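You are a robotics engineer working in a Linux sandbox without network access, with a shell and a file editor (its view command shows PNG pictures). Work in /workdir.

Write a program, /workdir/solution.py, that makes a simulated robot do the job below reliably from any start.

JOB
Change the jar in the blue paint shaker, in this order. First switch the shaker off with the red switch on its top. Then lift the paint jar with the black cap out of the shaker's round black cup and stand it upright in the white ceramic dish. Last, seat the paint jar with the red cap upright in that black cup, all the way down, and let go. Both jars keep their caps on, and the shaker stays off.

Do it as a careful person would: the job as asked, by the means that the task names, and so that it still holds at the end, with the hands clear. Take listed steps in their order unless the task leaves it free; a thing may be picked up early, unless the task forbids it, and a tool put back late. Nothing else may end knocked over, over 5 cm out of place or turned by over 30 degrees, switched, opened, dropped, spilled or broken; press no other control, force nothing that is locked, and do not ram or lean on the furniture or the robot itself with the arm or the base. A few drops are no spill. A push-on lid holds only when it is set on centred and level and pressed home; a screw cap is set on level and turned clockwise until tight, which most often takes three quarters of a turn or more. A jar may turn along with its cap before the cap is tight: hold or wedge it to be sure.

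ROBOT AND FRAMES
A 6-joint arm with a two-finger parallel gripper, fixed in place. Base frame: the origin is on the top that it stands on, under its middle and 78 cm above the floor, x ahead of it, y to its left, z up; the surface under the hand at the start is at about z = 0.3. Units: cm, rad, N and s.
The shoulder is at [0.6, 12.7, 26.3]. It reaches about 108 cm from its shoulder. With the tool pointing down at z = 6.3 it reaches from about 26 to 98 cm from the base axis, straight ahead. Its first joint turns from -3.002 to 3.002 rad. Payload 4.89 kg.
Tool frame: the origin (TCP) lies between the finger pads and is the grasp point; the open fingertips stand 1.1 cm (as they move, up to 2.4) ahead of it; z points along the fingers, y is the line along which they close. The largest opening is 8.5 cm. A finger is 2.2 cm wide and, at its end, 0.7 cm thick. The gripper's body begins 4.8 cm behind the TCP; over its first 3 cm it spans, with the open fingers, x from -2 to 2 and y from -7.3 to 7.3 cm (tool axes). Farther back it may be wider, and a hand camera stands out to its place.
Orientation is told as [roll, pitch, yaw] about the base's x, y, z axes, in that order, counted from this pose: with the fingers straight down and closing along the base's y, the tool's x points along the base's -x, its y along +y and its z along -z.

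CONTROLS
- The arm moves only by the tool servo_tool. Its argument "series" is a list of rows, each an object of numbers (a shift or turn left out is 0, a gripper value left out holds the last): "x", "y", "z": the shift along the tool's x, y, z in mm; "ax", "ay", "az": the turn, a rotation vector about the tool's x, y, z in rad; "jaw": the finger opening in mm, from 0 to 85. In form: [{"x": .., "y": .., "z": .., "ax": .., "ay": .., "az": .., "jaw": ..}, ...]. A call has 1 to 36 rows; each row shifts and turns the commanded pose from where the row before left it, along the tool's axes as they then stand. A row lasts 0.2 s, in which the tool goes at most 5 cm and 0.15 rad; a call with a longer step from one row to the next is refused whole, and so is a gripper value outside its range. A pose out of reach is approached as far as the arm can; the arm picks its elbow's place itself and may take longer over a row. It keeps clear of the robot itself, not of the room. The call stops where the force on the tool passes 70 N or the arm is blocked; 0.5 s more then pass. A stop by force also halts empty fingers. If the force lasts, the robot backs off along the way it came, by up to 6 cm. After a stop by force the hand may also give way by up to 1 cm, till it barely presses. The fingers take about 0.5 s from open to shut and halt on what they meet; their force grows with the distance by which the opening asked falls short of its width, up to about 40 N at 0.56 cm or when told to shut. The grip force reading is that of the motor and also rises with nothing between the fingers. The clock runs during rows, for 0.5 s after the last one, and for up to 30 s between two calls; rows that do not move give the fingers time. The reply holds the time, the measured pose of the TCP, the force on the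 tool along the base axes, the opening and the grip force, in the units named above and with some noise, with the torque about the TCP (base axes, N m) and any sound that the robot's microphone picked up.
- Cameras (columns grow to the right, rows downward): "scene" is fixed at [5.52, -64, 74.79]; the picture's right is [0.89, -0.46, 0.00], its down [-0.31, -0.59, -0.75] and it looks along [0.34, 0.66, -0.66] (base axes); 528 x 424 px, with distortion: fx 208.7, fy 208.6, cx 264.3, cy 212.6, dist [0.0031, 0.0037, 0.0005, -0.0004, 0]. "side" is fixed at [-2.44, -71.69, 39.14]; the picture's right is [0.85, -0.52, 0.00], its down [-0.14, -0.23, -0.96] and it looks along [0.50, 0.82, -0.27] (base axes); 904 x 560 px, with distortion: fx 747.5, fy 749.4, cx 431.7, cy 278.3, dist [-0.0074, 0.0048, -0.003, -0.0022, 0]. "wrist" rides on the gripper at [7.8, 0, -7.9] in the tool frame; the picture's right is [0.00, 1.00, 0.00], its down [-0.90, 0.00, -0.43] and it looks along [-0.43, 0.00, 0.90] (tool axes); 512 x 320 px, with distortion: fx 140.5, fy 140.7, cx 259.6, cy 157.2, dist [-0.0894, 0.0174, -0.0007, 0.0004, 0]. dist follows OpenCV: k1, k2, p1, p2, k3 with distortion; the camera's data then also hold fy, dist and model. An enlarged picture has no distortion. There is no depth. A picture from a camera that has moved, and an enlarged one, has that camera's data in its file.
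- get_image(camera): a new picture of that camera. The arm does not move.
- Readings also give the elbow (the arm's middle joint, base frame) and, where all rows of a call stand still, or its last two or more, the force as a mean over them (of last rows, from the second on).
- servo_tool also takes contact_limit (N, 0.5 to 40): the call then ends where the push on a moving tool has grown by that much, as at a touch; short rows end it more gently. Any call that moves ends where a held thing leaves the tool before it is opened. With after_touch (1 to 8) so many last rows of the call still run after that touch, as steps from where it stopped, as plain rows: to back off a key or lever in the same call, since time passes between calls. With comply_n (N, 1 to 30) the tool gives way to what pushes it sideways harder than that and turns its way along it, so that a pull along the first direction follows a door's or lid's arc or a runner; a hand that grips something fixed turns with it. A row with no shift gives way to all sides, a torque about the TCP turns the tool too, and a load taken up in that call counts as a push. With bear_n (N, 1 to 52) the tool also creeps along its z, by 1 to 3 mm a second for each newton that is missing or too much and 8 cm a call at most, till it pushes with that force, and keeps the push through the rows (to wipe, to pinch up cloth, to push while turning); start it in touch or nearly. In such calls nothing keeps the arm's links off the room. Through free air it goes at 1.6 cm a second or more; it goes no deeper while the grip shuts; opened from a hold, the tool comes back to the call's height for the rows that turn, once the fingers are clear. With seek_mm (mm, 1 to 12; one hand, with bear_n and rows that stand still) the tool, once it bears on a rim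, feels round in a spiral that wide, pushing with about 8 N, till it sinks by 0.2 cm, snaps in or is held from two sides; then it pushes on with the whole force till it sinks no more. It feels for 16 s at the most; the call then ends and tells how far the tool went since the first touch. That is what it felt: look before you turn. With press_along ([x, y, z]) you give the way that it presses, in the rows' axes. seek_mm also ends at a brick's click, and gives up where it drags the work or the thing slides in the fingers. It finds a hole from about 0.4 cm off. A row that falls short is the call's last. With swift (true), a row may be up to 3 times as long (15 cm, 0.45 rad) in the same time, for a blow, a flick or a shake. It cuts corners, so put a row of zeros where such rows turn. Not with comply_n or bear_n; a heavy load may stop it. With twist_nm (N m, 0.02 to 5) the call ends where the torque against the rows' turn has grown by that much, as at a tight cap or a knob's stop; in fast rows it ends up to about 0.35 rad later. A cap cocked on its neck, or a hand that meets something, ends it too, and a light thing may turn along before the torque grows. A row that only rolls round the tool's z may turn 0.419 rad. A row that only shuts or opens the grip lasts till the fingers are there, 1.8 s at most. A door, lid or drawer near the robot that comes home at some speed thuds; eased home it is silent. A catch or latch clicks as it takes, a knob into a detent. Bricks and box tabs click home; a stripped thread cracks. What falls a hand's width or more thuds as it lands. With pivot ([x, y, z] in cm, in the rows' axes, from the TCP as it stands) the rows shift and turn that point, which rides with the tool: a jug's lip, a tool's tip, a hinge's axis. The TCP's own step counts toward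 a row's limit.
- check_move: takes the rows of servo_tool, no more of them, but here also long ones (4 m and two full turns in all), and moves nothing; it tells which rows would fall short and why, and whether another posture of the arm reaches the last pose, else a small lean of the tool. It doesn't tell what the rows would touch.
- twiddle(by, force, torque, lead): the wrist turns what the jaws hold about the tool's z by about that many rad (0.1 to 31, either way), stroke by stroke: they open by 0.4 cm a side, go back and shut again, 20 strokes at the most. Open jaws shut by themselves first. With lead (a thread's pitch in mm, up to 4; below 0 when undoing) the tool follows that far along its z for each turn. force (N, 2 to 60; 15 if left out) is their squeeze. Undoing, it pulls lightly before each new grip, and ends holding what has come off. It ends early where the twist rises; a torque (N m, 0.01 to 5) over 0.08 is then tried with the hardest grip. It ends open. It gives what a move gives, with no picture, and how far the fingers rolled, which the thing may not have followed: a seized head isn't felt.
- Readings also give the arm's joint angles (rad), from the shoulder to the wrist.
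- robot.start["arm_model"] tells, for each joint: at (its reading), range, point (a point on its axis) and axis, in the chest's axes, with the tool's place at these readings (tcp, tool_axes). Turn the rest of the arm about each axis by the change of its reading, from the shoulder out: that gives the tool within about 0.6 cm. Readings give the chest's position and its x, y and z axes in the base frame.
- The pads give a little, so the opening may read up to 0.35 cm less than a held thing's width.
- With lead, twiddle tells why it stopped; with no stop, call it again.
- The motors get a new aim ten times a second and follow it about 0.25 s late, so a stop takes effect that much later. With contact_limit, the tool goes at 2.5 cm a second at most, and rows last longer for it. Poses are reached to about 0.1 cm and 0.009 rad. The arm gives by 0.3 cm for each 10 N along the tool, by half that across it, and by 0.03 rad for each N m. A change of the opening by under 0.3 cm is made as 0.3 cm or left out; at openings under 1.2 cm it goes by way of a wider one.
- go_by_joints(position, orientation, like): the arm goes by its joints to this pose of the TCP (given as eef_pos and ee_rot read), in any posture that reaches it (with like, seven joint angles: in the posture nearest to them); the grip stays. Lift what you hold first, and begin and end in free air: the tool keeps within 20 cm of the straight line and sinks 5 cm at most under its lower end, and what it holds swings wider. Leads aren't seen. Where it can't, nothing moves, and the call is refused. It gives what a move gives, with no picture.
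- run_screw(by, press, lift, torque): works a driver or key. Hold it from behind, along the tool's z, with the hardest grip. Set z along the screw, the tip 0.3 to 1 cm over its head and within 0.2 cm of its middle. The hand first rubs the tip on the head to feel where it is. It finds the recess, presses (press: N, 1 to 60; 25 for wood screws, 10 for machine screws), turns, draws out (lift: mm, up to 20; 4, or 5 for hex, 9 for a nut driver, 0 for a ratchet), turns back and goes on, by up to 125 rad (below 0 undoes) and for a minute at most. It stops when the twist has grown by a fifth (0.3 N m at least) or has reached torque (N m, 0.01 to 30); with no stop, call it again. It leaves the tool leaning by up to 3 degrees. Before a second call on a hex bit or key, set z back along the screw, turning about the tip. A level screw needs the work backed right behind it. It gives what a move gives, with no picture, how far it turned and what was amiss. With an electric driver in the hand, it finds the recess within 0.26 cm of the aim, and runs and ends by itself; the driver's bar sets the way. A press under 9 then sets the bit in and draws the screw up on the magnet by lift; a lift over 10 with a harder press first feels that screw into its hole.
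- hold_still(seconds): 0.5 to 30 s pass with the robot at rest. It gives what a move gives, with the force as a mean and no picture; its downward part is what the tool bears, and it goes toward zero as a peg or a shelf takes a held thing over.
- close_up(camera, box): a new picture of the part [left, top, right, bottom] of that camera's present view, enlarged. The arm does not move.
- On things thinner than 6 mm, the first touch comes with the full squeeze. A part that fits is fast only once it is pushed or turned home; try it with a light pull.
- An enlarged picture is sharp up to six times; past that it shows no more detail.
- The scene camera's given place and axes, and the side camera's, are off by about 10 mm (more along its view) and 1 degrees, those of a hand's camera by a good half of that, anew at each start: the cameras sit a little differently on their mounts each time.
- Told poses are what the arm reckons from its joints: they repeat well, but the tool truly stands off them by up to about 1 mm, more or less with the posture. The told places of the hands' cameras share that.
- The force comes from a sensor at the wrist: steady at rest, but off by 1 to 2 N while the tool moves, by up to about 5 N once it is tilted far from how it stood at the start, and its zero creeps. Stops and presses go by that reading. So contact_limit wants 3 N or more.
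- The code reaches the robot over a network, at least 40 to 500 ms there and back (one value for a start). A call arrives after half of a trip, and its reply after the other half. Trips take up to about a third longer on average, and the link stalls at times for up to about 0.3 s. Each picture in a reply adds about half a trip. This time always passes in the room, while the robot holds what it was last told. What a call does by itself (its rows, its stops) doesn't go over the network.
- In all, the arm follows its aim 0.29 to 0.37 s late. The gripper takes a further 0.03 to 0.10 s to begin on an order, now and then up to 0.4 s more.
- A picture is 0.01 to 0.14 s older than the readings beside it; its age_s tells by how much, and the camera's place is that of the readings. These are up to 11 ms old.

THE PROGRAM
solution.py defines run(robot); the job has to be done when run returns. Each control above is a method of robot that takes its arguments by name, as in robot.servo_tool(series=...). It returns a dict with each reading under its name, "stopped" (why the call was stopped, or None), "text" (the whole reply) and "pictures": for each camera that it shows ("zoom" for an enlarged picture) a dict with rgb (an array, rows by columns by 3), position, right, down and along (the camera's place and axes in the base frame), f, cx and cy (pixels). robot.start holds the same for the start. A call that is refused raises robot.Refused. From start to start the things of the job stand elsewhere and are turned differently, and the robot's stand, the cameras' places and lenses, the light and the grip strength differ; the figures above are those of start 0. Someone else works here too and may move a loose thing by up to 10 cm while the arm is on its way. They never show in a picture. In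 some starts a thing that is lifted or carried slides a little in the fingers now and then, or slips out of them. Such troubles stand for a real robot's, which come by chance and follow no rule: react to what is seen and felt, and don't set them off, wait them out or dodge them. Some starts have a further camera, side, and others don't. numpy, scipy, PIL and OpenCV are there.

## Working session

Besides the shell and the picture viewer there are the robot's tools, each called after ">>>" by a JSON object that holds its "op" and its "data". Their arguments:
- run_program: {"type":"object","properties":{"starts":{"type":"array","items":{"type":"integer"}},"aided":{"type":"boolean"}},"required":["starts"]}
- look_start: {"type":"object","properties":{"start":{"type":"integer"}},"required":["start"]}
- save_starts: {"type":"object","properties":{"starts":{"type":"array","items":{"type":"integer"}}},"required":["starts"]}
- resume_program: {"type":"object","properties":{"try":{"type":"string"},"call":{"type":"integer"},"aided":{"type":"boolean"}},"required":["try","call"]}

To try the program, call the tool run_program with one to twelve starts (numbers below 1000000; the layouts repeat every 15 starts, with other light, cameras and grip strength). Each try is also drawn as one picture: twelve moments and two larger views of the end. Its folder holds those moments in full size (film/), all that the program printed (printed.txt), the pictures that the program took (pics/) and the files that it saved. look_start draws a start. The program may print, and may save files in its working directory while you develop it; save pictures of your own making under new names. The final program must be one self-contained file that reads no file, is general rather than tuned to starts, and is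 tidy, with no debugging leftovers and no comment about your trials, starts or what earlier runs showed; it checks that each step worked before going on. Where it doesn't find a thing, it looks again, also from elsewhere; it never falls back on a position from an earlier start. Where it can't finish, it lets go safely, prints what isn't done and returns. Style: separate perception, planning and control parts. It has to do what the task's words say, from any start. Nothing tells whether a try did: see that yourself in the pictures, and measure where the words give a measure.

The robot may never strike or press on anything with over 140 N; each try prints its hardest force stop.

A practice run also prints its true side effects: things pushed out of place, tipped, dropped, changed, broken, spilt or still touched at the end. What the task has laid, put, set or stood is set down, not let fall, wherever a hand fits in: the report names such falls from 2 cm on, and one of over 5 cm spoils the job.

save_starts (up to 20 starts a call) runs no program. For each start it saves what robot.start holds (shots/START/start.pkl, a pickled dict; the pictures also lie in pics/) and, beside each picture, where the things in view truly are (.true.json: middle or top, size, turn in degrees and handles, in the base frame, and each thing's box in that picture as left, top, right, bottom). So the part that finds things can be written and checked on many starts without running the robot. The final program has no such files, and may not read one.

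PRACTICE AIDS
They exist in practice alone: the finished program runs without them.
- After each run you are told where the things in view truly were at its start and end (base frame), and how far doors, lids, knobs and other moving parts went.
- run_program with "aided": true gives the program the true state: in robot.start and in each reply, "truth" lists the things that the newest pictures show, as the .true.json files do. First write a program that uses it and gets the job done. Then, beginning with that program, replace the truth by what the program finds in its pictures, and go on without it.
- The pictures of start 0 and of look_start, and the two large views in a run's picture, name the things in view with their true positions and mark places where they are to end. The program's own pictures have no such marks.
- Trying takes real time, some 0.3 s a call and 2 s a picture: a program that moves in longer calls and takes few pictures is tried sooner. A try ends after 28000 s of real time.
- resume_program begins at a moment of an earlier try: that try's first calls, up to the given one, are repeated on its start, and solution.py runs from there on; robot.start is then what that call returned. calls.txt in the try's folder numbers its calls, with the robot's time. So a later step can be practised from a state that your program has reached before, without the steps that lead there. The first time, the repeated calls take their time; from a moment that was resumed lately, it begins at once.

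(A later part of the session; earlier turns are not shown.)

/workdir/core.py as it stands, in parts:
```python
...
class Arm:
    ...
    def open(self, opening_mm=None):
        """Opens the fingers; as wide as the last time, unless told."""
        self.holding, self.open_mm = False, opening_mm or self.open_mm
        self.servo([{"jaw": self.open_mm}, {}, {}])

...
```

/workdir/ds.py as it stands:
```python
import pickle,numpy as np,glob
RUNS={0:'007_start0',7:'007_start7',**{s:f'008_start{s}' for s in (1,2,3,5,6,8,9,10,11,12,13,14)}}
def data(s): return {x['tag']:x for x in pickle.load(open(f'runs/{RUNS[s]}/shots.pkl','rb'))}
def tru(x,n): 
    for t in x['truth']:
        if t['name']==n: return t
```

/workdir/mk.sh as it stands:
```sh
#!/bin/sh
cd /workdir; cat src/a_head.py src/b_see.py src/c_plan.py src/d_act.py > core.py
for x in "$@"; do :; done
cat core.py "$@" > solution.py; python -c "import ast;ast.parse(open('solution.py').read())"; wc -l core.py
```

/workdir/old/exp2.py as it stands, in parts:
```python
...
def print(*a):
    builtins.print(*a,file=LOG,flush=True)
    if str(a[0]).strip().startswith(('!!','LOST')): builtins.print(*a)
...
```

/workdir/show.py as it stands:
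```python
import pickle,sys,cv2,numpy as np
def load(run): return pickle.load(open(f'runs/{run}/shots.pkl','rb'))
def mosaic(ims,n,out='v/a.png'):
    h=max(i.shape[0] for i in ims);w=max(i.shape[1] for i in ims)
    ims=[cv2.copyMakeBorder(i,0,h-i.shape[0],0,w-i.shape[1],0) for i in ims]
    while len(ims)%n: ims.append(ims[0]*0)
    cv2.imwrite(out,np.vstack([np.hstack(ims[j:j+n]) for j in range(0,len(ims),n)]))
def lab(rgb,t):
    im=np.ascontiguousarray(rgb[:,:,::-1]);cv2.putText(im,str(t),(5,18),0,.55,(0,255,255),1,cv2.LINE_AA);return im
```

>>> {"op": "run_program", "data": {"starts": [100,101,102,103,104,105,106,107], "aided": false}}

```text
start 100: the program ran to its end; ended at 121 s after 98 calls; force stops 0; side effects: none; picture: runs/021_start100/film.png
truly, at the start (base frame, cm): paint shaker switch middle [40.3, -65.0, 5.1], turned to 14.0 degrees (shut -14.0, open 14.0); black paint jar middle [42.7, -69.9, 7.8], turned 147.0 degrees; thinner dish middle [48.9, 1.9, 1.2], turned 20.0 degrees; red paint jar middle [31.0, -27.0, 2.5], turned 180.0 degrees; shaker well top [42.7, -69.8, 5.6], turned 149.0 degrees; red paint jar cap middle [31.0, -27.0, 4.5], turned 180.0 degrees; rear right wheel middle [47.7, -32.7, 2.5], turned to -0.0 degrees (shut 0.0, open 360.0); rear left wheel middle [47.5, -25.8, 2.5], turned to -0.0 degrees (shut 0.0, open 360.0); boom middle [41.1, -54.0, 4.9], turned to 0.0 degrees (shut 0.0, open 45.0); boom extension middle [45.5, -54.0, 5.0], slid to 0.0 (shut 0.0, open 15.0); pin drill middle [41.2, -45.7, 0.7], turned 180.0 degrees; model fire axe middle [50.7, -45.7, 0.4], turned 180.0 degrees; model fire axe middle [51.5, -45.2, 0.4], turned 180.0 degrees; model fire axe middle [53.1, -43.7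, 0.4], turned 180.0 degrees; model fire axe middle [53.8, -43.1, 0.4], turned 180.0 degrees; model fire truck middle [60.1, -29.0, 4.4], turned -179.0 degrees
truly, at the end (base frame, cm): paint shaker switch middle [40.3, -65.0, 5.1], turned to -14.0 degrees (shut -14.0, open 14.0); black paint jar middle [48.4, 1.8, 2.6], turned 129.0 degrees; thinner dish middle [48.9, 1.9, 1.2], turned 20.0 degrees; red paint jar middle [43.2, -69.7, 7.8], turned 95.0 degrees; shaker well top [43.2, -69.8, 5.6], turned 55.0 degrees; red paint jar cap middle [43.2, -69.7, 9.8], turned 95.0 degrees; shaker cup middle [43.2, -69.8, 6.1], turned to 80515.5 degrees (shut 0.0, open 360.0); paint shaker middle [43.0, -68.4, 2.4], turned -180.0 degrees; bench lamp plug middle [32.0, -79.3, 15.0], turned 180.0 degrees; paint shaker plug middle [56.0, -79.3, 15.0], turned 180.0 degrees; model ladder middle [40.5, -59.8, 0.5], turned -179.0 degrees; paint shaker cord middle [54.3, -76.4, 3.7]; boom middle [41.1, -54.0, 4.9], turned to 0.0 degrees (shut 0.0, open 45.0); boom extension middle [45.5, -54.0, 5.0], slid to 0.0 (shut 0.0, open 15.0); model ladder middle [40.0, -57.6, 0.5], turned -178.0 degrees; bench lamp cord middle [30.0, -76.7, 3.6]
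truly, parts that move: paint shaker switch turns from -14 (shut) to 14 (open) degrees: 14 at the start, -14 to 14 on the way, -14 at the end; rear right wheel turns from 0 (shut) to 360 (open) degrees: -0 at the start, -0 to -0 on the way, -0 at the end; rear left wheel turns from 0 (shut) to 360 (open) degrees: -0 at the start, -0 to -0 on the way, -0 at the end; boom turns from 0 (shut) to 45 (open) degrees: 0 at the start, 0 to 0 on the way, 0 at the end; boom extension slides from 0 (shut) to 150 (open) mm: 0 at the start, 0 to 0 on the way, 0 at the end; shaker cup turns from 0 (shut) to 360 (open) degrees: 62951.5 at the start, 62951.5 to 80515.5 on the way, 80515.5 at the end; front left wheel turns from 0 (shut) to 360 (open) degrees: -0 at the start, -0 to -0 on the way, -0 at the end; front right wheel turns from 0 (shut) to 360 (open) degrees: -0 at the start, -0 to -0 on the way, -0 at the end
Done.

start 101: the program ran to its end; ended at 172 s after 102 calls; force stops 0; side effects: none; picture: runs/021_start101/film.png
truly, at the start (base frame, cm): paint shaker switch middle [74.0, 17.9, 5.1], turned to 14.0 degrees (shut -14.0, open 14.0); black paint jar middle [75.7, 23.0, 7.8], turned -96.0 degrees; thinner dish middle [24.5, -22.9, 1.2], turned -128.0 degrees; red paint jar middle [53.7, -15.6, 2.5], turned -45.0 degrees; shaker well top [75.6, 23.0, 5.6], turned -94.0 degrees; wax tin middle [59.0, -30.1, 0.8], turned -45.0 degrees; red paint jar cap middle [53.7, -15.6, 4.5], turned -45.0 degrees; mixing cup middle [73.5, -28.3, 2.1], turned -45.0 degrees; cement brush middle [71.1, -43.6, 0.3], turned -47.0 degrees; wide paint brush middle [73.7, -41.1, 0.4], turned -41.0 degrees; fine paint brush middle [75.9, -38.8, 0.3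], turned -44.0 degrees; dusting brush middle [70.1, -47.9, 0.5], turned -44.0 degrees; mixing cup middle [80.3, -31.5, 2.1], turned -45.0 degrees; rinsing jar middle [75.0, -12.7, 4.3], turned -45.0 degrees; rear left wheel middle [41.2, -4.7, 2.5], turned to -0.0 degrees (shut 0.0, open 360.0); cocktail stick middle [54.7, -2.2, 0.4], turned -45.0 degrees
truly, at the end (base frame, cm): paint shaker switch middle [74.0, 17.9, 5.1], turned to -14.0 degrees (shut -14.0, open 14.0); black paint jar middle [24.9, -22.8, 2.6], turned -81.0 degrees; thinner dish middle [24.5, -22.9, 1.2], turned -128.0 degrees; red paint jar middle [75.5, 23.0, 7.8], turned 112.0 degrees; shaker well top [75.4, 23.1, 5.6], turned -137.0 degrees; red paint jar cap middle [75.5, 23.0, 9.8], turned 112.0 degrees; shaker cup middle [75.4, 23.1, 6.1], turned to 108627.7 degrees (shut 0.0, open 360.0); paint shaker middle [74.5, 22.2, 2.4], turned -45.0 degrees; bench lamp plug middle [90.0, 22.1, 15.0], turned -45.0 degrees; paint shaker plug middle [73.1, 39.1, 15.0], turned -45.0 degrees; model ladder middle [70.2, 14.4, 0.5], turned -44.0 degrees; paint shaker cord middle [72.2, 35.9, 3.7]; bench lamp cord middle [89.6, 18.9, 3.6]; boom middle [65.7, 10.7, 4.9], turned to 0.0 degrees (shut 0.0, open 45.0); boom extension middle [62.6, 13.8, 5.0], slid to 0.0 (shut 0.0, open 15.0); model ladder middle [69.0, 12.4, 0.5], turned -43.0 degrees
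truly, parts that move: paint shaker switch turns from -14 (shut) to 14 (open) degrees: 14 at the start, -14 to 14 on the way, -14 at the end; rear left wheel turns from 0 (shut) to 360 (open) degrees: -0 at the start, -0 to -0 on the way, -0 at the end; rear right wheel turns from 0 (shut) to 360 (open) degrees: -0 at the start, -0 to -0 on the way, -0 at the end; shaker cup turns from 0 (shut) to 360 (open) degrees: 87971.4 at the start, 87971.4 to 108629 on the way, 108628 at the end; boom turns from 0 (shut) to 45 (open) degrees: 0 at the start, 0 to 0 on the way, 0 at the end; boom extension slides from 0 (shut) to 150 (open) mm: 0 at the start, 0 to 0 on the way, 0 at the end; front right wheel turns from 0 (shut) to 360 (open) degrees: -0 at the start, -0 to -0 on the way, -0 at the end; front left wheel turns from 0 (shut) to 360 (open) degrees: -0 at the start, -0 to -0 on the way, -0 at the end
Done.

start 102: the program ran to its end; ended at 209 s after 127 calls; force stops 0; side effects: none; picture: runs/021_start102/film.png
truly, at the start (base frame, cm): paint shaker switch middle [74.0, 17.9, 5.1], turned to 14.0 degrees (shut -14.0, open 14.0); black paint jar middle [75.7, 23.0, 7.8], turned -95.0 degrees; thinner dish middle [21.2, -29.6, 1.2], turned 75.0 degrees; red paint jar middle [53.7, -15.6, 2.5], turned -45.0 degrees; shaker well top [75.6, 23.0, 5.6], turned -92.0 degrees; cement jar cap middle [53.5, 54.9, 11.3], turned -54.0 degrees; white paint jar cap middle [53.1, 45.6, 5.6], turned -39.0 degrees; thinner bottle cap middle [45.7, 62.6, 15.3], turned -37.0 degrees; yellow paint jar cap middle [57.8, 40.9, 5.6], turned -32.0 degrees; cement jar middle [53.5, 54.9, 8.9], turned -54.0 degrees; silver paint jar cap middle [43.8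, 54.9, 5.6], turned -53.0 degrees; white paint jar middle [53.1, 45.6, 3.6], turned -39.0 degrees; chrome bumper middle [42.8, 28.1, 1.7], turned 48.0 degrees; paper towel middle [42.2, 28.9, 0.4], its own corners [[25.8, 31.9, 0.4], [43.8, 11.7, 0.4], [58.9, 25.6, 0.4], [39.8, 46.5, 0.3]], 100% lying open; thinner bottle middle [45.7, 62.6, 10.9], turned -37.0 degrees; yellow paint jar middle [57.8, 40.9, 3.6], turned -32.0 degrees
truly, at the end (base frame, cm): paint shaker switch middle [74.1, 17.6, 5.1], turned to -14.0 degrees (shut -14.0, open 14.0); black paint jar middle [21.5, -29.6, 2.6], turned -10.0 degrees; thinner dish middle [21.2, -29.6, 1.2], turned 75.0 degrees; red paint jar middle [75.8, 22.8, 7.8], turned 122.0 degrees; shaker well top [75.7, 22.7, 5.6], turned -86.0 degrees; red paint jar cap middle [75.8, 22.8, 9.8], turned 122.0 degrees; shaker cup middle [75.7, 22.7, 6.1], turned to 191119.0 degrees (shut 0.0, open 360.0); paint shaker middle [74.6, 21.9, 2.4], turned -45.0 degrees; bench lamp plug middle [90.0, 22.1, 15.0], turned -45.0 degrees; paint shaker plug middle [73.1, 39.1, 15.0], turned -45.0 degrees; model ladder middle [70.2, 14.4, 0.5], turned -44.0 degrees; paint shaker cord middle [72.2, 35.7, 3.7]; bench lamp cord middle [89.6, 18.9, 3.6]; boom middle [65.7, 10.7, 4.9], turned to 0.0 degrees (shut 0.0, open 45.0); boom extension middle [62.6, 13.8, 5.0], slid to 0.0 (shut 0.0, open 15.0); model ladder middle [69.0, 12.4, 0.5], turned -43.0 degrees
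truly, parts that move: paint shaker switch turns from -14 (shut) to 14 (open) degrees: 14 at the start, -14 to 14 on the way, -14 at the end; magnifier head turns from -15 (shut) to 60 (open) degrees: -0 at the start, -0 to -0 on the way, -0 at the end; front right wheel turns from 0 (shut) to 360 (open) degrees: -0 at the start, -0 to -0 on the way, -0 at the end; front left wheel turns from 0 (shut) to 360 (open) degrees: -0 at the start, -0 to -0 on the way, -0 at the end; rear right wheel turns from 0 (shut) to 360 (open) degrees: -0 at the start, -0 to -0 on the way, -0 at the end; rear left wheel turns from 0 (shut) to 360 (open) degrees: -0 at the start, -0 to -0 on the way, -0 at the end; boom extension slides from 0 (shut) to 150 (open) mm: 0 at the start, 0 to 0 on the way, 0 at the end; boom turns from 0 (shut) to 45 (open) degrees: 0 at the start, 0 to 0 on the way, 0 at the end
Done.

start 103: the program ran to its end; ended at 151 s after 95 calls; force stops 0; side effects: none; picture: runs/021_start103/film.png
truly, at the start (base frame, cm): paint shaker switch middle [74.0, 17.9, 5.1], turned to 14.0 degrees (shut -14.0, open 14.0); black paint jar middle [75.9, 23.2, 7.8], turned -41.0 degrees; thinner dish middle [48.5, -42.4, 1.2], turned 125.0 degrees; red paint jar middle [53.7, -15.6, 2.5], turned -45.0 degrees; shaker well top [75.9, 23.1, 5.6], turned -39.0 degrees; red paint jar cap middle [53.7, -15.6, 4.5], turned -45.0 degrees; boom middle [65.7, 10.7, 4.9], turned to 0.0 degrees (shut 0.0, open 45.0); boom extension middle [62.6, 13.8, 5.0], slid to 0.0 (shut 0.0, open 15.0); cocktail stick middle [54.7, -2.2, 0.4], turned -45.0 degrees; pin drill middle [59.7, 4.8, 0.7], turned -45.0 degrees; boom turntable middle [73.2, 3.2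, 3.0], turned -45.0 degrees; rear left wheel middle [41.2, -4.7, 2.5], turned to -0.0 degrees (shut 0.0, open 360.0); rinsing jar middle [75.0, -12.7, 4.3], turned -45.0 degrees; wooden stand middle [73.2, 3.2, 1.4], turned -45.0 degrees; model fire axe middle [53.0, 11.6, 0.4], turned -45.0 degrees; stirring stick middle [83.7, -2.4, 6.8], turned -41.0 degrees
truly, at the end (base frame, cm): paint shaker switch middle [74.0, 17.9, 5.1], turned to -14.0 degrees (shut -14.0, open 14.0); black paint jar middle [48.3, -42.3, 2.6], turned -100.0 degrees; thinner dish middle [48.5, -42.4, 1.2], turned 125.0 degrees; red paint jar middle [75.8, 23.5, 7.8], turned 112.0 degrees; shaker well top [75.7, 23.6, 5.6], turned 84.0 degrees; red paint jar cap middle [75.8, 23.5, 9.8], turned 112.0 degrees; shaker cup middle [75.7, 23.6, 6.1], turned to 97688.8 degrees (shut 0.0, open 360.0); paint shaker middle [74.5, 22.2, 2.4], turned -45.0 degrees; bench lamp plug middle [90.0, 22.1, 15.0], turned -45.0 degrees; paint shaker plug middle [73.1, 39.1, 15.0], turned -45.0 degrees; paint shaker cord middle [72.2, 35.9, 3.7]; model ladder middle [70.2, 14.4, 0.5], turned -44.0 degrees; bench lamp cord middle [89.6, 18.9, 3.6]; boom middle [65.7, 10.7, 4.9], turned to 0.0 degrees (shut 0.0, open 45.0); boom extension middle [62.6, 13.8, 5.0], slid to 0.0 (shut 0.0, open 15.0); model ladder middle [69.0, 12.4, 0.5], turned -43.0 degrees
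truly, parts that move: paint shaker switch turns from -14 (shut) to 14 (open) degrees: 14 at the start, -14 to 14 on the way, -14 at the end; boom turns from 0 (shut) to 45 (open) degrees: 0 at the start, 0 to 0 on the way, 0 at the end; boom extension slides from 0 (shut) to 150 (open) mm: 0 at the start, 0 to 0 on the way, 0 at the end; rear left wheel turns from 0 (shut) to 360 (open) degrees: -0 at the start, -0 to -0 on the way, -0 at the end; shaker cup turns from 0 (shut) to 360 (open) degrees: 77549.4 at the start, 77549.4 to 97688.8 on the way, 97688.8 at the end; top drawer unit drawer slides from 0 (shut) to 455 (open) mm: 0 at the start, 0 to 0 on the way, 0 at the end
Done.

start 104: the program ran to its end; ended at 163 s after 127 calls; force stops 0; side effects: none; picture: runs/021_start104/film.png
truly, at the start (base frame, cm): paint shaker switch middle [40.3, -65.0, 5.1], turned to 14.0 degrees (shut -14.0, open 14.0); black paint jar middle [43.2, -69.8, 7.8], turned 39.0 degrees; thinner dish middle [39.5, 5.1, 1.2], turned -3.0 degrees; red paint jar middle [31.0, -27.0, 2.5], turned 180.0 degrees; shaker well top [43.2, -69.8, 5.6], turned 41.0 degrees; rear left wheel middle [47.5, -25.8, 2.5], turned to -0.0 degrees (shut 0.0, open 360.0); rear right wheel middle [47.7, -32.7, 2.5], turned to -0.0 degrees (shut 0.0, open 360.0); model fire truck middle [60.1, -29.0, 4.4], turned -179.0 degrees; boom rest middle [70.4, -28.8, 7.5], turned -179.0 degrees; red paint jar cap middle [31.0, -27.0, 4.5], turned 180.0 degrees; putty stick middle [46.5, -37.6, 0.5], turned 180.0 degrees; plastic offcut middle [45.6, -38.4, 0.4], turned 180.0 degrees; cocktail stick middle [39.8, -37.1, 0.4], turned 180.0 degrees; model fire axe middle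 [53.8, -43.1, 0.4], turned 180.0 degrees; model fire axe middle [53.1, -43.7, 0.4], turned 180.0 degrees; model fire axe middle [51.5, -45.2, 0.4], turned 180.0 degrees
truly, at the end (base frame, cm): paint shaker switch middle [40.3, -65.0, 5.1], turned to -14.0 degrees (shut -14.0, open 14.0); black paint jar middle [39.7, 4.8, 2.6], turned -137.0 degrees; thinner dish middle [39.5, 5.1, 1.2], turned -2.0 degrees; red paint jar middle [43.1, -69.7, 7.8], turned 95.0 degrees; shaker well top [43.2, -69.8, 5.6], turned 54.0 degrees; red paint jar cap middle [43.1, -69.7, 9.8], turned 95.0 degrees; shaker cup middle [43.2, -69.8, 6.1], turned to 153234.1 degrees (shut 0.0, open 360.0); paint shaker middle [43.0, -68.4, 2.4], turned -180.0 degrees; bench lamp plug middle [32.0, -79.3, 15.0], turned 180.0 degrees; paint shaker plug middle [56.0, -79.3, 15.0], turned 180.0 degrees; model ladder middle [40.5, -59.8, 0.5], turned -179.0 degrees; paint shaker cord middle [54.3, -76.4, 3.7]; boom middle [41.1, -54.0, 4.9], turned to 0.0 degrees (shut 0.0, open 45.0); boom extension middle [45.5, -54.0, 5.0], slid to 0.0 (shut 0.0, open 15.0); bench lamp cord middle [30.0, -76.7, 3.6]; model ladder middle [40.0, -57.6, 0.5], turned -178.0 degrees
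truly, parts that move: paint shaker switch turns from -14 (shut) to 14 (open) degrees: 14 at the start, -14 to 14 on the way, -14 at the end; rear left wheel turns from 0 (shut) to 360 (open) degrees: -0 at the start, -0 to -0 on the way, -0 at the end; rear right wheel turns from 0 (shut) to 360 (open) degrees: -0 at the start, -0 to -0 on the way, -0 at the end; front left wheel turns from 0 (shut) to 360 (open) degrees: -0 at the start, -0 to -0 on the way, -0 at the end; boom turns from 0 (shut) to 45 (open) degrees: 0 at the start, 0 to 0 on the way, 0 at the end; boom extension slides from 0 (shut) to 150 (open) mm: 0 at the start, 0 to 0 on the way, 0 at the end; shaker cup turns from 0 (shut) to 360 (open) degrees: 135761 at the start, 135761 to 153234 on the way, 153234 at the end
Done.

start 105: the program ran to its end; ended at 136 s after 98 calls; force stops 0; side effects: none; picture: runs/021_start105/film.png
truly, at the start (base frame, cm): paint shaker switch middle [74.0, 17.9, 5.1], turned to 14.0 degrees (shut -14.0, open 14.0); black paint jar middle [75.9, 23.6, 7.8], turned 31.0 degrees; thinner dish middle [36.6, -21.7, 1.3], turned -142.0 degrees; red paint jar middle [53.7, -15.5, 2.5], turned -45.0 degrees; shaker well top [75.9, 23.5, 5.6], turned 33.0 degrees; red paint jar cap middle [53.7, -15.5, 4.5], turned -45.0 degrees; rinsing jar middle [75.0, -12.7, 4.3], turned -45.0 degrees; wax tin middle [59.1, -30.0, 0.8], turned -45.0 degrees; rear left wheel middle [41.2, -4.7, 2.5], turned to -0.0 degrees (shut 0.0, open 360.0); mixing cup middle [73.6, -28.3, 2.1], turned -45.0 degrees; pin drill middle [59.7, 4.8, 0.7], turned -45.0 degrees; boom turntable middle [73.2, 3.2, 3.0], turned -45.0 degrees; stirring stick middle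 [83.7, -2.3, 6.8], turned -41.0 degrees; boom middle [65.7, 10.7, 4.9], turned to 0.0 degrees (shut 0.0, open 45.0); stirring stick middle [84.7, -3.0, 6.6], turned -45.0 degrees; stirring stick middle [85.3, -4.0, 6.8], turned -49.0 degrees
truly, at the end (base frame, cm): paint shaker switch middle [74.0, 17.9, 5.1], turned to -14.0 degrees (shut -14.0, open 14.0); black paint jar middle [36.3, -21.6, 2.6], turned -104.0 degrees; thinner dish middle [36.6, -21.7, 1.2], turned -142.0 degrees; red paint jar middle [76.1, 23.2, 8.0], turned 121.0 degrees; shaker well top [76.0, 23.3, 5.6], turned -5.0 degrees; red paint jar cap middle [76.5, 22.8, 9.9], turned 121.0 degrees; shaker cup middle [76.0, 23.3, 6.1], turned to 86800.4 degrees (shut 0.0, open 360.0); paint shaker middle [74.5, 22.2, 2.4], turned -45.0 degrees; bench lamp plug middle [90.0, 22.2, 15.0], turned -45.0 degrees; paint shaker plug middle [73.0, 39.1, 15.0], turned -45.0 degrees; bench lamp cord middle [89.6, 18.9, 3.6]; model ladder middle [70.2, 14.4, 0.5], turned -44.0 degrees; paint shaker cord middle [72.2, 35.9, 3.7]; boom middle [65.7, 10.7, 4.9], turned to 0.0 degrees (shut 0.0, open 45.0); model ladder middle [69.0, 12.5, 0.5], turned -43.0 degrees; boom extension middle [62.6, 13.8, 5.0], slid to 0.0 (shut 0.0, open 15.0)
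truly, parts that move: paint shaker switch turns from -14 (shut) to 14 (open) degrees: 14 at the start, -14 to 14 on the way, -14 at the end; rear left wheel turns from 0 (shut) to 360 (open) degrees: -0 at the start, -0 to -0 on the way, -0 at the end; boom turns from 0 (shut) to 45 (open) degrees: 0 at the start, 0 to 0 on the way, 0 at the end; shaker cup turns from 0 (shut) to 360 (open) degrees: 69035.4 at the start, 69035.4 to 86825 on the way, 86800.4 at the end; boom extension slides from 0 (shut) to 150 (open) mm: 0 at the start, 0 to 0 on the way, 0 at the end; front left wheel turns from 0 (shut) to 360 (open) degrees: -0 at the start, -0 to -0 on the way, -0 at the end
Done.

start 106: the program ran to its end; ended at 134 s after 96 calls; force stops 0; side effects: none; picture: runs/021_start106/film.png
truly, at the start (base frame, cm): paint shaker switch middle [74.0, 17.9, 5.1], turned to 14.0 degrees (shut -14.0, open 14.0); black paint jar middle [75.4, 23.3, 7.8], turned -166.0 degrees; thinner dish middle [29.6, -26.4, 1.2], turned 102.0 degrees; red paint jar middle [53.7, -15.5, 2.5], turned -45.0 degrees; shaker well top [75.4, 23.3, 5.6], turned -164.0 degrees; red paint jar cap middle [53.7, -15.5, 4.5], turned -45.0 degrees; rear left wheel middle [41.2, -4.7, 2.5], turned to -0.0 degrees (shut 0.0, open 360.0); boom middle [65.7, 10.7, 4.9], turned to 0.0 degrees (shut 0.0, open 45.0); boom extension middle [62.6, 13.8, 5.0], slid to 0.0 (shut 0.0, open 15.0); pin drill middle [59.7, 4.8, 0.7], turned -45.0 degrees; model fire axe middle [53.0, 11.6, 0.4], turned -45.0 degrees; model fire truck middle [34.6, 6.4, 4.4], turned -44.0 degrees; boom turntable middle [73.2, 3.2, 3.0], turned -45.0 degrees; wooden block middle [58.7, 17.7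, 2.3], turned -45.0 degrees; rinsing jar middle [75.0, -12.7, 4.3], turned -45.0 degrees; boom rest middle [27.2, 13.6, 7.5], turned -44.0 degrees
truly, at the end (base frame, cm): paint shaker switch middle [74.0, 17.9, 5.1], turned to -14.0 degrees (shut -14.0, open 14.0); black paint jar middle [29.2, -26.6, 2.6], turned 146.0 degrees; thinner dish middle [29.6, -26.4, 1.2], turned 102.0 degrees; red paint jar middle [75.7, 23.0, 7.8], turned 112.0 degrees; shaker well top [75.6, 23.1, 5.6], turned -99.0 degrees; red paint jar cap middle [75.7, 23.0, 9.8], turned 112.0 degrees; shaker cup middle [75.6, 23.1, 6.1], turned to 91026.0 degrees (shut 0.0, open 360.0); paint shaker middle [74.5, 22.2, 2.4], turned -45.0 degrees; bench lamp plug middle [90.0, 22.2, 15.0], turned -45.0 degrees; paint shaker plug middle [73.0, 39.1, 15.0], turned -45.0 degrees; model ladder middle [70.2, 14.4, 0.5], turned -44.0 degrees; paint shaker cord middle [72.2, 35.9, 3.7]; bench lamp cord middle [89.6, 18.9, 3.6]; boom middle [65.7, 10.7, 4.9], turned to 0.0 degrees (shut 0.0, open 45.0); boom extension middle [62.6, 13.8, 5.0], slid to 0.0 (shut 0.0, open 15.0); model ladder middle [69.0, 12.5, 0.5], turned -43.0 degrees
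truly, parts that move: paint shaker switch turns from -14 (shut) to 14 (open) degrees: 14 at the start, -14 to 14 on the way, -14 at the end; rear left wheel turns from 0 (shut) to 360 (open) degrees: -0 at the start, -0 to -0 on the way, -0 at the end; boom turns from 0 (shut) to 45 (open) degrees: 0 at the start, 0 to 0 on the way, 0 at the end; boom extension slides from 0 (shut) to 150 (open) mm: 0 at the start, 0 to 0 on the way, 0 at the end; shaker cup turns from 0 (shut) to 360 (open) degrees: 72581.4 at the start, 72581.4 to 91026 on the way, 91026 at the end; front left wheel turns from 0 (shut) to 360 (open) degrees: -0 at the start, -0 to -0 on the way, -0 at the end
Done.

start 107: the program ran to its end; ended at 152 s after 111 calls; force stops 0; side effects: none; picture: runs/021_start107/film.png
truly, at the start (base frame, cm): paint shaker switch middle [40.3, -65.0, 5.1], turned to 14.0 degrees (shut -14.0, open 14.0); black paint jar middle [43.1, -69.7, 7.8], turned 74.0 degrees; thinner dish middle [54.0, 3.5, 1.2], turned -119.0 degrees; red paint jar middle [31.0, -27.0, 2.5], turned 180.0 degrees; shaker well top [43.1, -69.7, 5.6], turned 76.0 degrees; styrene strip middle [4.9, -70.6, 23.2], turned 179.0 degrees; stirring stick middle [19.2, -57.5, 6.8], turned -176.0 degrees; stirring stick middle [18.0, -57.7, 6.6], turned 180.0 degrees; top left parts cabinet drawer middle [3.1, -71.7, 24.8], slid to 0.0 (shut 0.0, open 12.5); stirring stick middle [16.8, -57.5, 6.8], turned 176.0 degrees; styrene strip middle [1.3, -70.6, 23.2], turned -178.0 degrees; boom turntable middle [30.5, -54.0, 3.0], turned 180.0 degrees; bench lamp plug middle [32.0, -79.3, 15.0], turned 180.0 degrees; rinsing jar middle [18.0, -44.0, 4.3], turned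 -180.0 degrees; boom middle [41.1, -54.0, 4.9], turned to 0.0 degrees (shut 0.0, open 45.0); brush pot middle [18.0, -56.0, 4.3], turned -180.0 degrees
truly, at the end (base frame, cm): paint shaker switch middle [40.3, -65.0, 5.1], turned to -14.0 degrees (shut -14.0, open 14.0); black paint jar middle [53.5, 3.5, 2.6], turned 28.0 degrees; thinner dish middle [54.0, 3.5, 1.2], turned -119.0 degrees; red paint jar middle [43.2, -70.1, 7.8], turned 94.0 degrees; shaker well top [43.2, -70.2, 5.6], turned -57.0 degrees; red paint jar cap middle [43.2, -70.1, 9.8], turned 94.0 degrees; shaker cup middle [43.2, -70.2, 6.1], turned to 122883.4 degrees (shut 0.0, open 360.0); paint shaker middle [43.0, -68.4, 2.4], turned 180.0 degrees; bench lamp plug middle [32.0, -79.3, 15.0], turned 180.0 degrees; paint shaker plug middle [56.0, -79.3, 15.0], turned 180.0 degrees; paint shaker cord middle [54.3, -76.4, 3.7]; model ladder middle [40.5, -59.8, 0.5], turned -179.0 degrees; bench lamp cord middle [30.0, -76.7, 3.6]; boom extension middle [45.5, -54.0, 5.0], slid to 0.0 (shut 0.0, open 15.0); boom middle [41.1, -54.0, 4.9], turned to 0.0 degrees (shut 0.0, open 45.0); model ladder middle [40.0, -57.6, 0.5], turned -178.0 degrees
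truly, parts that move: paint shaker switch turns from -14 (shut) to 14 (open) degrees: 14 at the start, -14 to 14 on the way, -14 at the end; top left parts cabinet drawer slides from 0 (shut) to 125 (open) mm: 0 at the start, 0 to 0 on the way, 0 at the end; boom turns from 0 (shut) to 45 (open) degrees: 0 at the start, 0 to 0 on the way, 0 at the end; rear left wheel turns from 0 (shut) to 360 (open) degrees: -0 at the start, -0 to -0 on the way, -0 at the end; front left wheel turns from 0 (shut) to 360 (open) degrees: -0 at the start, -0 to -0 on the way, -0 at the end; front right wheel turns from 0 (shut) to 360 (open) degrees: -0 at the start, -0 to -0 on the way, -0 at the end; shaker cup turns from 0 (shut) to 360 (open) degrees: 105863 at the start, 105863 to 122886 on the way, 122883 at the end; boom extension slides from 0 (shut) to 150 (open) mm: 0 at the start, 0 to 0 on the way, 0 at the end
Done.
```

View /workdir/runs/021_start105/film.png

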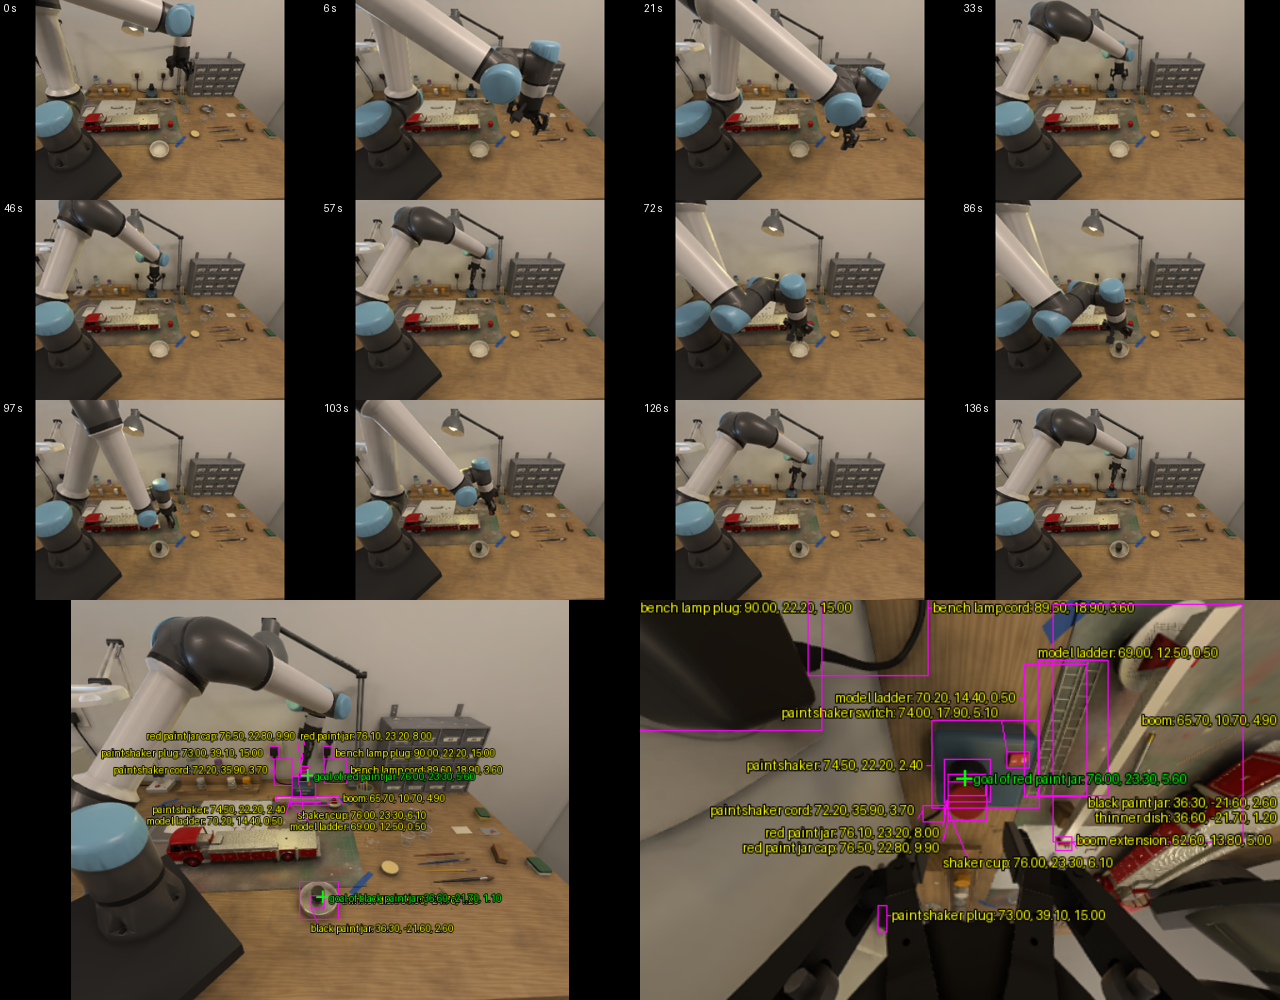

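```bash
cd /workdir; tail -32 runs/021_start105/calls.txt | cut -c1-260; ls runs/021_start105/pics | tail -30
```

```text
67 89.8 s close_up
68 91.2 s servo_tool
69 94.6 s servo_tool
70 94.7 s close_up
71 96.9 s servo_tool
72 96.9 s close_up
73 98.5 s servo_tool
74 100.3 s servo_tool
75 102.8 s servo_tool
76 109.0 s servo_tool
77 109.1 s get_image
78 109.2 s close_up
79 109.5 s close_up
80 109.5 s close_up
81 111.5 s servo_tool
82 111.5 s close_up
83 112.1 s close_up
84 114.7 s servo_tool
85 114.7 s close_up
86 125.8 s servo_tool
87 127.7 s servo_tool
88 129.2 s servo_tool
89 131.1 s servo_tool
90 131.1 s close_up
91 131.2 s close_up
92 132.7 s hold_still
93 132.7 s close_up
94 133.8 s hold_still
95 133.9 s close_up
96 135.1 s hold_still
97 135.2 s close_up
98 136.3 s servo_tool
079_zoom.json
079_zoom.png
083_zoom.json
083_zoom.png
086_zoom.json
086_zoom.png
093_wrist.json
093_wrist.png
094_zoom.json
094_zoom.png
095_zoom.json
095_zoom.png
096_zoom.json
096_zoom.png
098_zoom.json
098_zoom.png
099_zoom.json
099_zoom.png
101_zoom.json
101_zoom.png
107_zoom.json
107_zoom.png
108_zoom.json
108_zoom.png
111_zoom.json
111_zoom.png
113_zoom.json
113_zoom.png
115_zoom.json
115_zoom.png
```

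```bash
cd /workdir; python - <<'E'
import cv2,numpy as np
ims=[cv2.imread(f'runs/021_start105/pics/{n}_zoom.png') for n in ('095','096','098','099','101','107','108','115')]
ims=[cv2.resize(i,(640,400)) for i in ims]
cv2.imwrite('v/a.png',np.vstack([np.hstack(ims[i:i+2]) for i in range(0,8,2)]))
E
cat dv.py | head -40; tail -22 runs/021_start106/calls.txt
```

```text
exec(open('/workdir/core.py').read())
import pickle,re,time
from show import mosaic,lab
from ds import *
M=pickle.load(open('mounts.pkl','rb'))
np.set_printoptions(precision=2,suppress=True,linewidth=200,sign=' ')
def shots(run):
    S=pickle.load(open(f'runs/{run}/shots.pkl','rb'))
    for s in S: s['pic']['rgb']=cv2.imdecode(s['pic']['rgb'],1)
    P=[s['pic'] for s in S];m=np.zeros(6)
    L=open(f'runs/{run}/log.txt').read();k=re.search(r'MOUNT (.*)',L)
    if k: m=np.array(eval(k.group(1)))
    return S,[View(s['pic'],m if s['cam']=='wrist' else np.zeros(6)) for s in S]
def draw(v,curves=(),t='',g=1.,k=1.):
    im=lab((255*(v.rgb/255.)**g).astype(np.uint8),t)
    for C in curves:
        for p in v.project(np.atleast_2d(C)): cv2.circle(im,tuple(np.round(p).astype(int)),1,(0,255,255),-1)
    return im if k==1 else cv2.resize(im,None,fx=k,fy=k,interpolation=cv2.INTER_AREA)
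def trueframe(s):
    import bench
    o,R=bench.frame(s);return Frame(o,np.arctan2(R[0][1],R[0][0]))
75 116.2 s get_image
76 116.3 s close_up
77 116.7 s close_up
78 116.8 s close_up
79 118.6 s servo_tool
80 118.7 s close_up
81 119.2 s close_up
82 120.2 s servo_tool
83 120.3 s close_up
84 121.0 s close_up
85 124.6 s servo_tool
86 126.2 s servo_tool
87 128.1 s servo_tool
88 128.2 s close_up
89 128.4 s close_up
90 129.9 s hold_still
91 130.0 s close_up
92 131.1 s hold_still
93 131.2 s close_up
94 132.5 s hold_still
95 132.6 s close_up
96 133.9 s servo_tool
```

View /workdir/v/a.png

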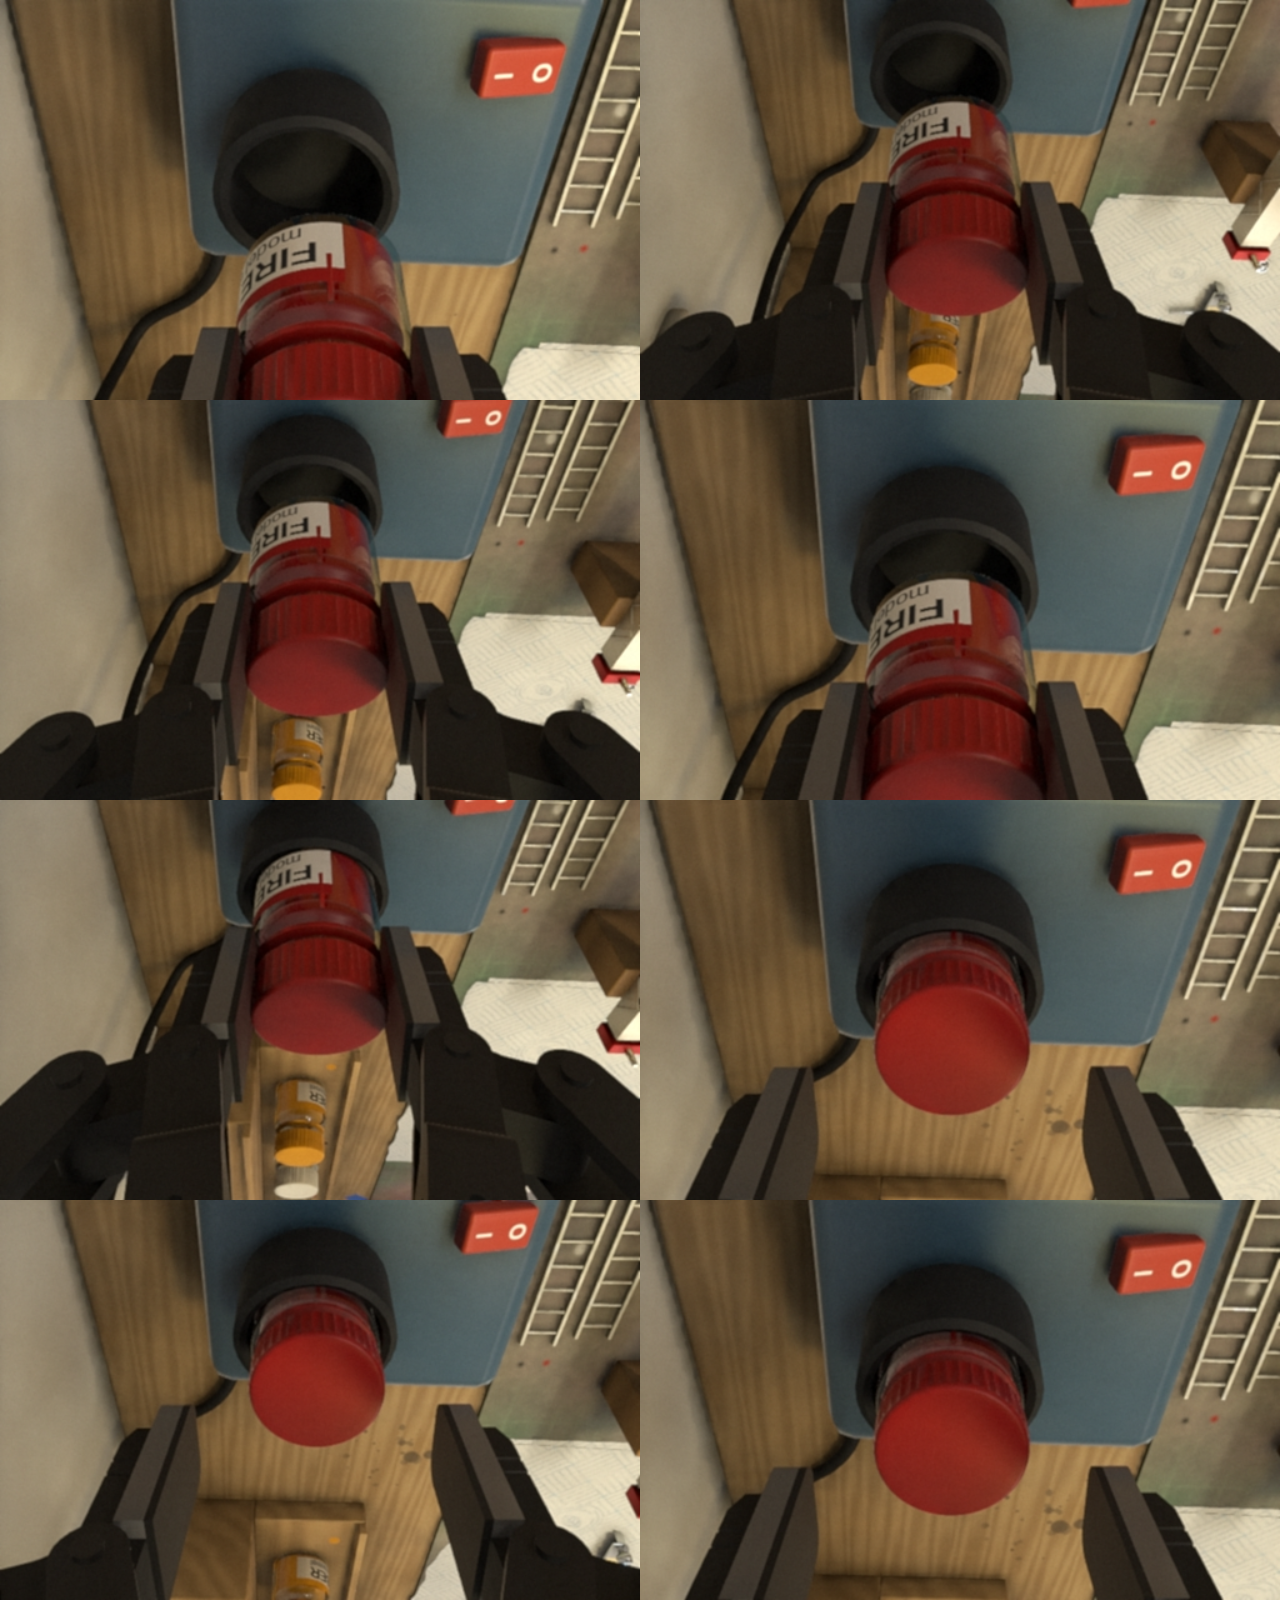

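```bash
cd /workdir; ./mk.sh src/z_dev.py; python - <<'E'
import json,glob
for n in ('098','099','101','107'):
    j=json.load(open(f'runs/021_start105/pics/{n}_zoom.json'));print(n,{k:v for k,v in j.items() if k in('position','along','age_s')})
E
```

```text
1335 core.py
098 {'position': [83.29, 16.55, 19.75], 'along': [-0.4801, 0.4262, -0.7667], 'age_s': 0.048}
099 {'position': [83.29, 16.55, 19.77], 'along': [-0.4802, 0.4261, -0.7667], 'age_s': 0.03}
101 {'position': [83.27, 16.58, 18.08], 'along': [-0.4804, 0.4265, -0.7664], 'age_s': 0.023}
107 {'position': [83.43, 16.46, 19.01], 'along': [-0.4803, 0.4312, -0.7638], 'age_s': 0.018}
```

>>> {"op": "run_program", "data": {"starts": [105], "aided": true}}

```text
start 105: the program ran to its end; ended at 133 s after 100 calls; force stops 0; side effects: none; picture: runs/022_start105/film.png
truly, at the start (base frame, cm): paint shaker switch middle [74.0, 17.9, 5.1], turned to 14.0 degrees (shut -14.0, open 14.0); black paint jar middle [75.9, 23.6, 7.8], turned 31.0 degrees; thinner dish middle [36.6, -21.7, 1.3], turned -142.0 degrees; red paint jar middle [53.7, -15.5, 2.5], turned -45.0 degrees; shaker well top [75.9, 23.5, 5.6], turned 33.0 degrees; red paint jar cap middle [53.7, -15.5, 4.5], turned -45.0 degrees; rinsing jar middle [75.0, -12.7, 4.3], turned -45.0 degrees; wax tin middle [59.1, -30.0, 0.8], turned -45.0 degrees; rear left wheel middle [41.2, -4.7, 2.5], turned to -0.0 degrees (shut 0.0, open 360.0); mixing cup middle [73.6, -28.3, 2.1], turned -45.0 degrees; pin drill middle [59.7, 4.8, 0.7], turned -45.0 degrees; boom turntable middle [73.2, 3.2, 3.0], turned -45.0 degrees; stirring stick middle [83.7, -2.3, 6.8], turned -41.0 degrees; boom middle [65.7, 10.7, 4.9], turned to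 0.0 degrees (shut 0.0, open 45.0); stirring stick middle [84.7, -3.0, 6.6], turned -45.0 degrees; stirring stick middle [85.3, -4.0, 6.8], turned -49.0 degrees
truly, at the end (base frame, cm): paint shaker switch middle [74.0, 17.9, 5.1], turned to -14.0 degrees (shut -14.0, open 14.0); black paint jar middle [36.3, -21.7, 2.6], turned -72.0 degrees; thinner dish middle [36.6, -21.7, 1.3], turned -142.0 degrees; red paint jar middle [75.9, 23.4, 7.8], turned 112.0 degrees; shaker well top [75.9, 23.6, 5.6], turned 42.0 degrees; red paint jar cap middle [75.9, 23.4, 9.8], turned 112.0 degrees; shaker cup middle [75.9, 23.6, 6.1], turned to 87207.5 degrees (shut 0.0, open 360.0); paint shaker middle [74.5, 22.2, 2.4], turned -45.0 degrees; bench lamp plug middle [90.0, 22.2, 15.0], turned -45.0 degrees; paint shaker plug middle [73.0, 39.1, 15.0], turned -45.0 degrees; paint shaker cord middle [72.2, 35.9, 3.7]; model ladder middle [70.2, 14.4, 0.5], turned -44.0 degrees; bench lamp cord middle [89.6, 18.9, 3.6]; boom middle [65.7, 10.7, 4.9], turned to 0.0 degrees (shut 0.0, open 45.0); boom extension middle [62.6, 13.8, 5.0], slid to 0.0 (shut 0.0, open 15.0); model ladder middle [69.0, 12.5, 0.5], turned -43.0 degrees
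truly, parts that move: paint shaker switch turns from -14 (shut) to 14 (open) degrees: 14 at the start, -14 to 14 on the way, -14 at the end; rear left wheel turns from 0 (shut) to 360 (open) degrees: -0 at the start, -0 to -0 on the way, -0 at the end; boom turns from 0 (shut) to 45 (open) degrees: 0 at the start, 0 to 0 on the way, 0 at the end; shaker cup turns from 0 (shut) to 360 (open) degrees: 69773.4 at the start, 69773.4 to 87209.6 on the way, 87207.5 at the end; boom extension slides from 0 (shut) to 150 (open) mm: 0 at the start, 0 to 0 on the way, 0 at the end; front left wheel turns from 0 (shut) to 360 (open) degrees: -0 at the start, -0 to -0 on the way, -0 at the end
Done.
```

```bash
cd /workdir; cat > solution.py <<'E'
def run(robot):
    s=robot.start
    print(s["text"][:900])
    r=robot.get_image(camera="wrist")
    for t in r.get("truth") or []:
        if 'red paint' in t['name'] or 'well' in t['name']: print(t)
E
grep -n "set_in_cup" -A45 runs/022_start105/log.txt | cut -c1-200
```

```text
133:# set_in_cup
134-# approach shaker
135-# sightings shaker
136-# pose_over shaker F(75.51 23.21 45.3°)
137-# pose_over shaker F(75.51 23.21 45.3°)
138-# travel P(75.74 23.01 14.86 y2.42 l0.25)
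139-  [75] servo 26  t 109.7 [75.89, 22.98, 14.93] F [1.1, -1.6, -0.7] op 3.2 34.8   
140-    blobs V35 arr 5.5 [75.51 23.21  4.  ] 22 -> [[75.51 21.84  4.  ]]
141-    fit_shaker V36 [75.51 21.84  4.  ] (-0.209, 1.79) -> (F(75.68 23.45 44.4°), 0.522)
142-# cup
143-    fit_cup V37 [75.68 23.45  7.7 ] -> [75.77 23.65  7.7 ]
144-# bring_foot [75.77 23.65  8.6 ]
145-# held_foot
146-    fit_held_jar V38 [75.67 23.17 14.57] [-0.66 -0.75  0.  ] -> ([75.45 23.53 14.32], [ 0. -0.  1.])
147-  [80] servo 3 8 t 112.0 [76.28, 23.03, 14.02] F [0.9, -1.3, -0.5] op 3.2 34.9   
148-# held_foot
149-    fit_held_jar V39 [76.07 23.23 13.66] [-0.66 -0.75  0.  ] -> ([75.85 23.56 13.41], [-0.  0.  1.])
150-# cup
151-    fit_cup V40 [75.68 23.45  7.7 ] -> [75.79 23.62  7.7 ]
152-  [83] servo 1 8 t 113.5 [76.24, 23.12, 14.03] F [1.0, -1.3, -0.7] op 3.2 34.5   
153-# held_foot
154-    fit_held_jar V41 [76.02 23.31 13.67] [-0.66 -0.75  0.  ] -> ([75.78 23.58 13.42], [-0.  0.  1.])
155-# cup
156-    fit_cup V42 [75.68 23.45  7.7 ] -> [75.78 23.62  7.7 ]
157-# lower_onto 5.6 [75.8  23.56  8.65]
158-  [86] servo 17 5 t 116.5 [76.22, 23.08, 12.45] F [1.0, -0.8, 0.4] op 3.2 35.1 stopped in row 9: the force on the tool changed by as much as was asked; the commanded pos  
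159-    fit_slide V43 [75.78 23.52 11.84] -> 0.0377
160-  [88] servo 2  t 122.6 [76.14, 23.18, 10.64] F [1.5, -1.8, 0.6] op 3.2 35.0 stopped in row 2: it sank and bears again, or is held from two sides; the commanded pose i  time: 122.6
161-eef_pos: [76.14, 23.18, 10.64]
162-ee_rot: [0.007, -0.262, 2.414]
163-wrist_force: [1.5, -1.8, 0.6]
164-mean force: [-0.35, 0.16, 5.22]
165-ft_torque: [0.28, 0.16, -0.06]
166-opening: 3.2
167-grasp_force: 35.0
168-joint angles: [0.077, 0.846, 0.0, 1.218, 1.876, 1.389, -2.356]
169-elbow: [37.69, 3.08, 54.51]
170-joints allow a turn about the tool's z of: [5.411, -0.698]
171-the tool went since the first touch: [-0.13, 0.08, -1.78]
172-chest position: [0.01, -0.01, 26.3]
173-chest axes: [[1.0, 0.0, 0.0], [0.0, 1.0, 0.0], [0.0, 0.0, 1.0]]
174-stopped in row 2: it sank and bears again, or is held from two sides; the commanded pose is no
175-# lower_onto 5.6 [75.7  23.62  5.23]
176-  [89] servo 2 5 t 123.8 [76.13, 23.17, 10.64] F [1.0, -1.8, 0.4] op 3.2 34.0 stopped in row 2: the force on the tool changed by as much as was asked; the commanded pos  
177-# let_go
178-# leave red [75.89 23.37 10.28]
```

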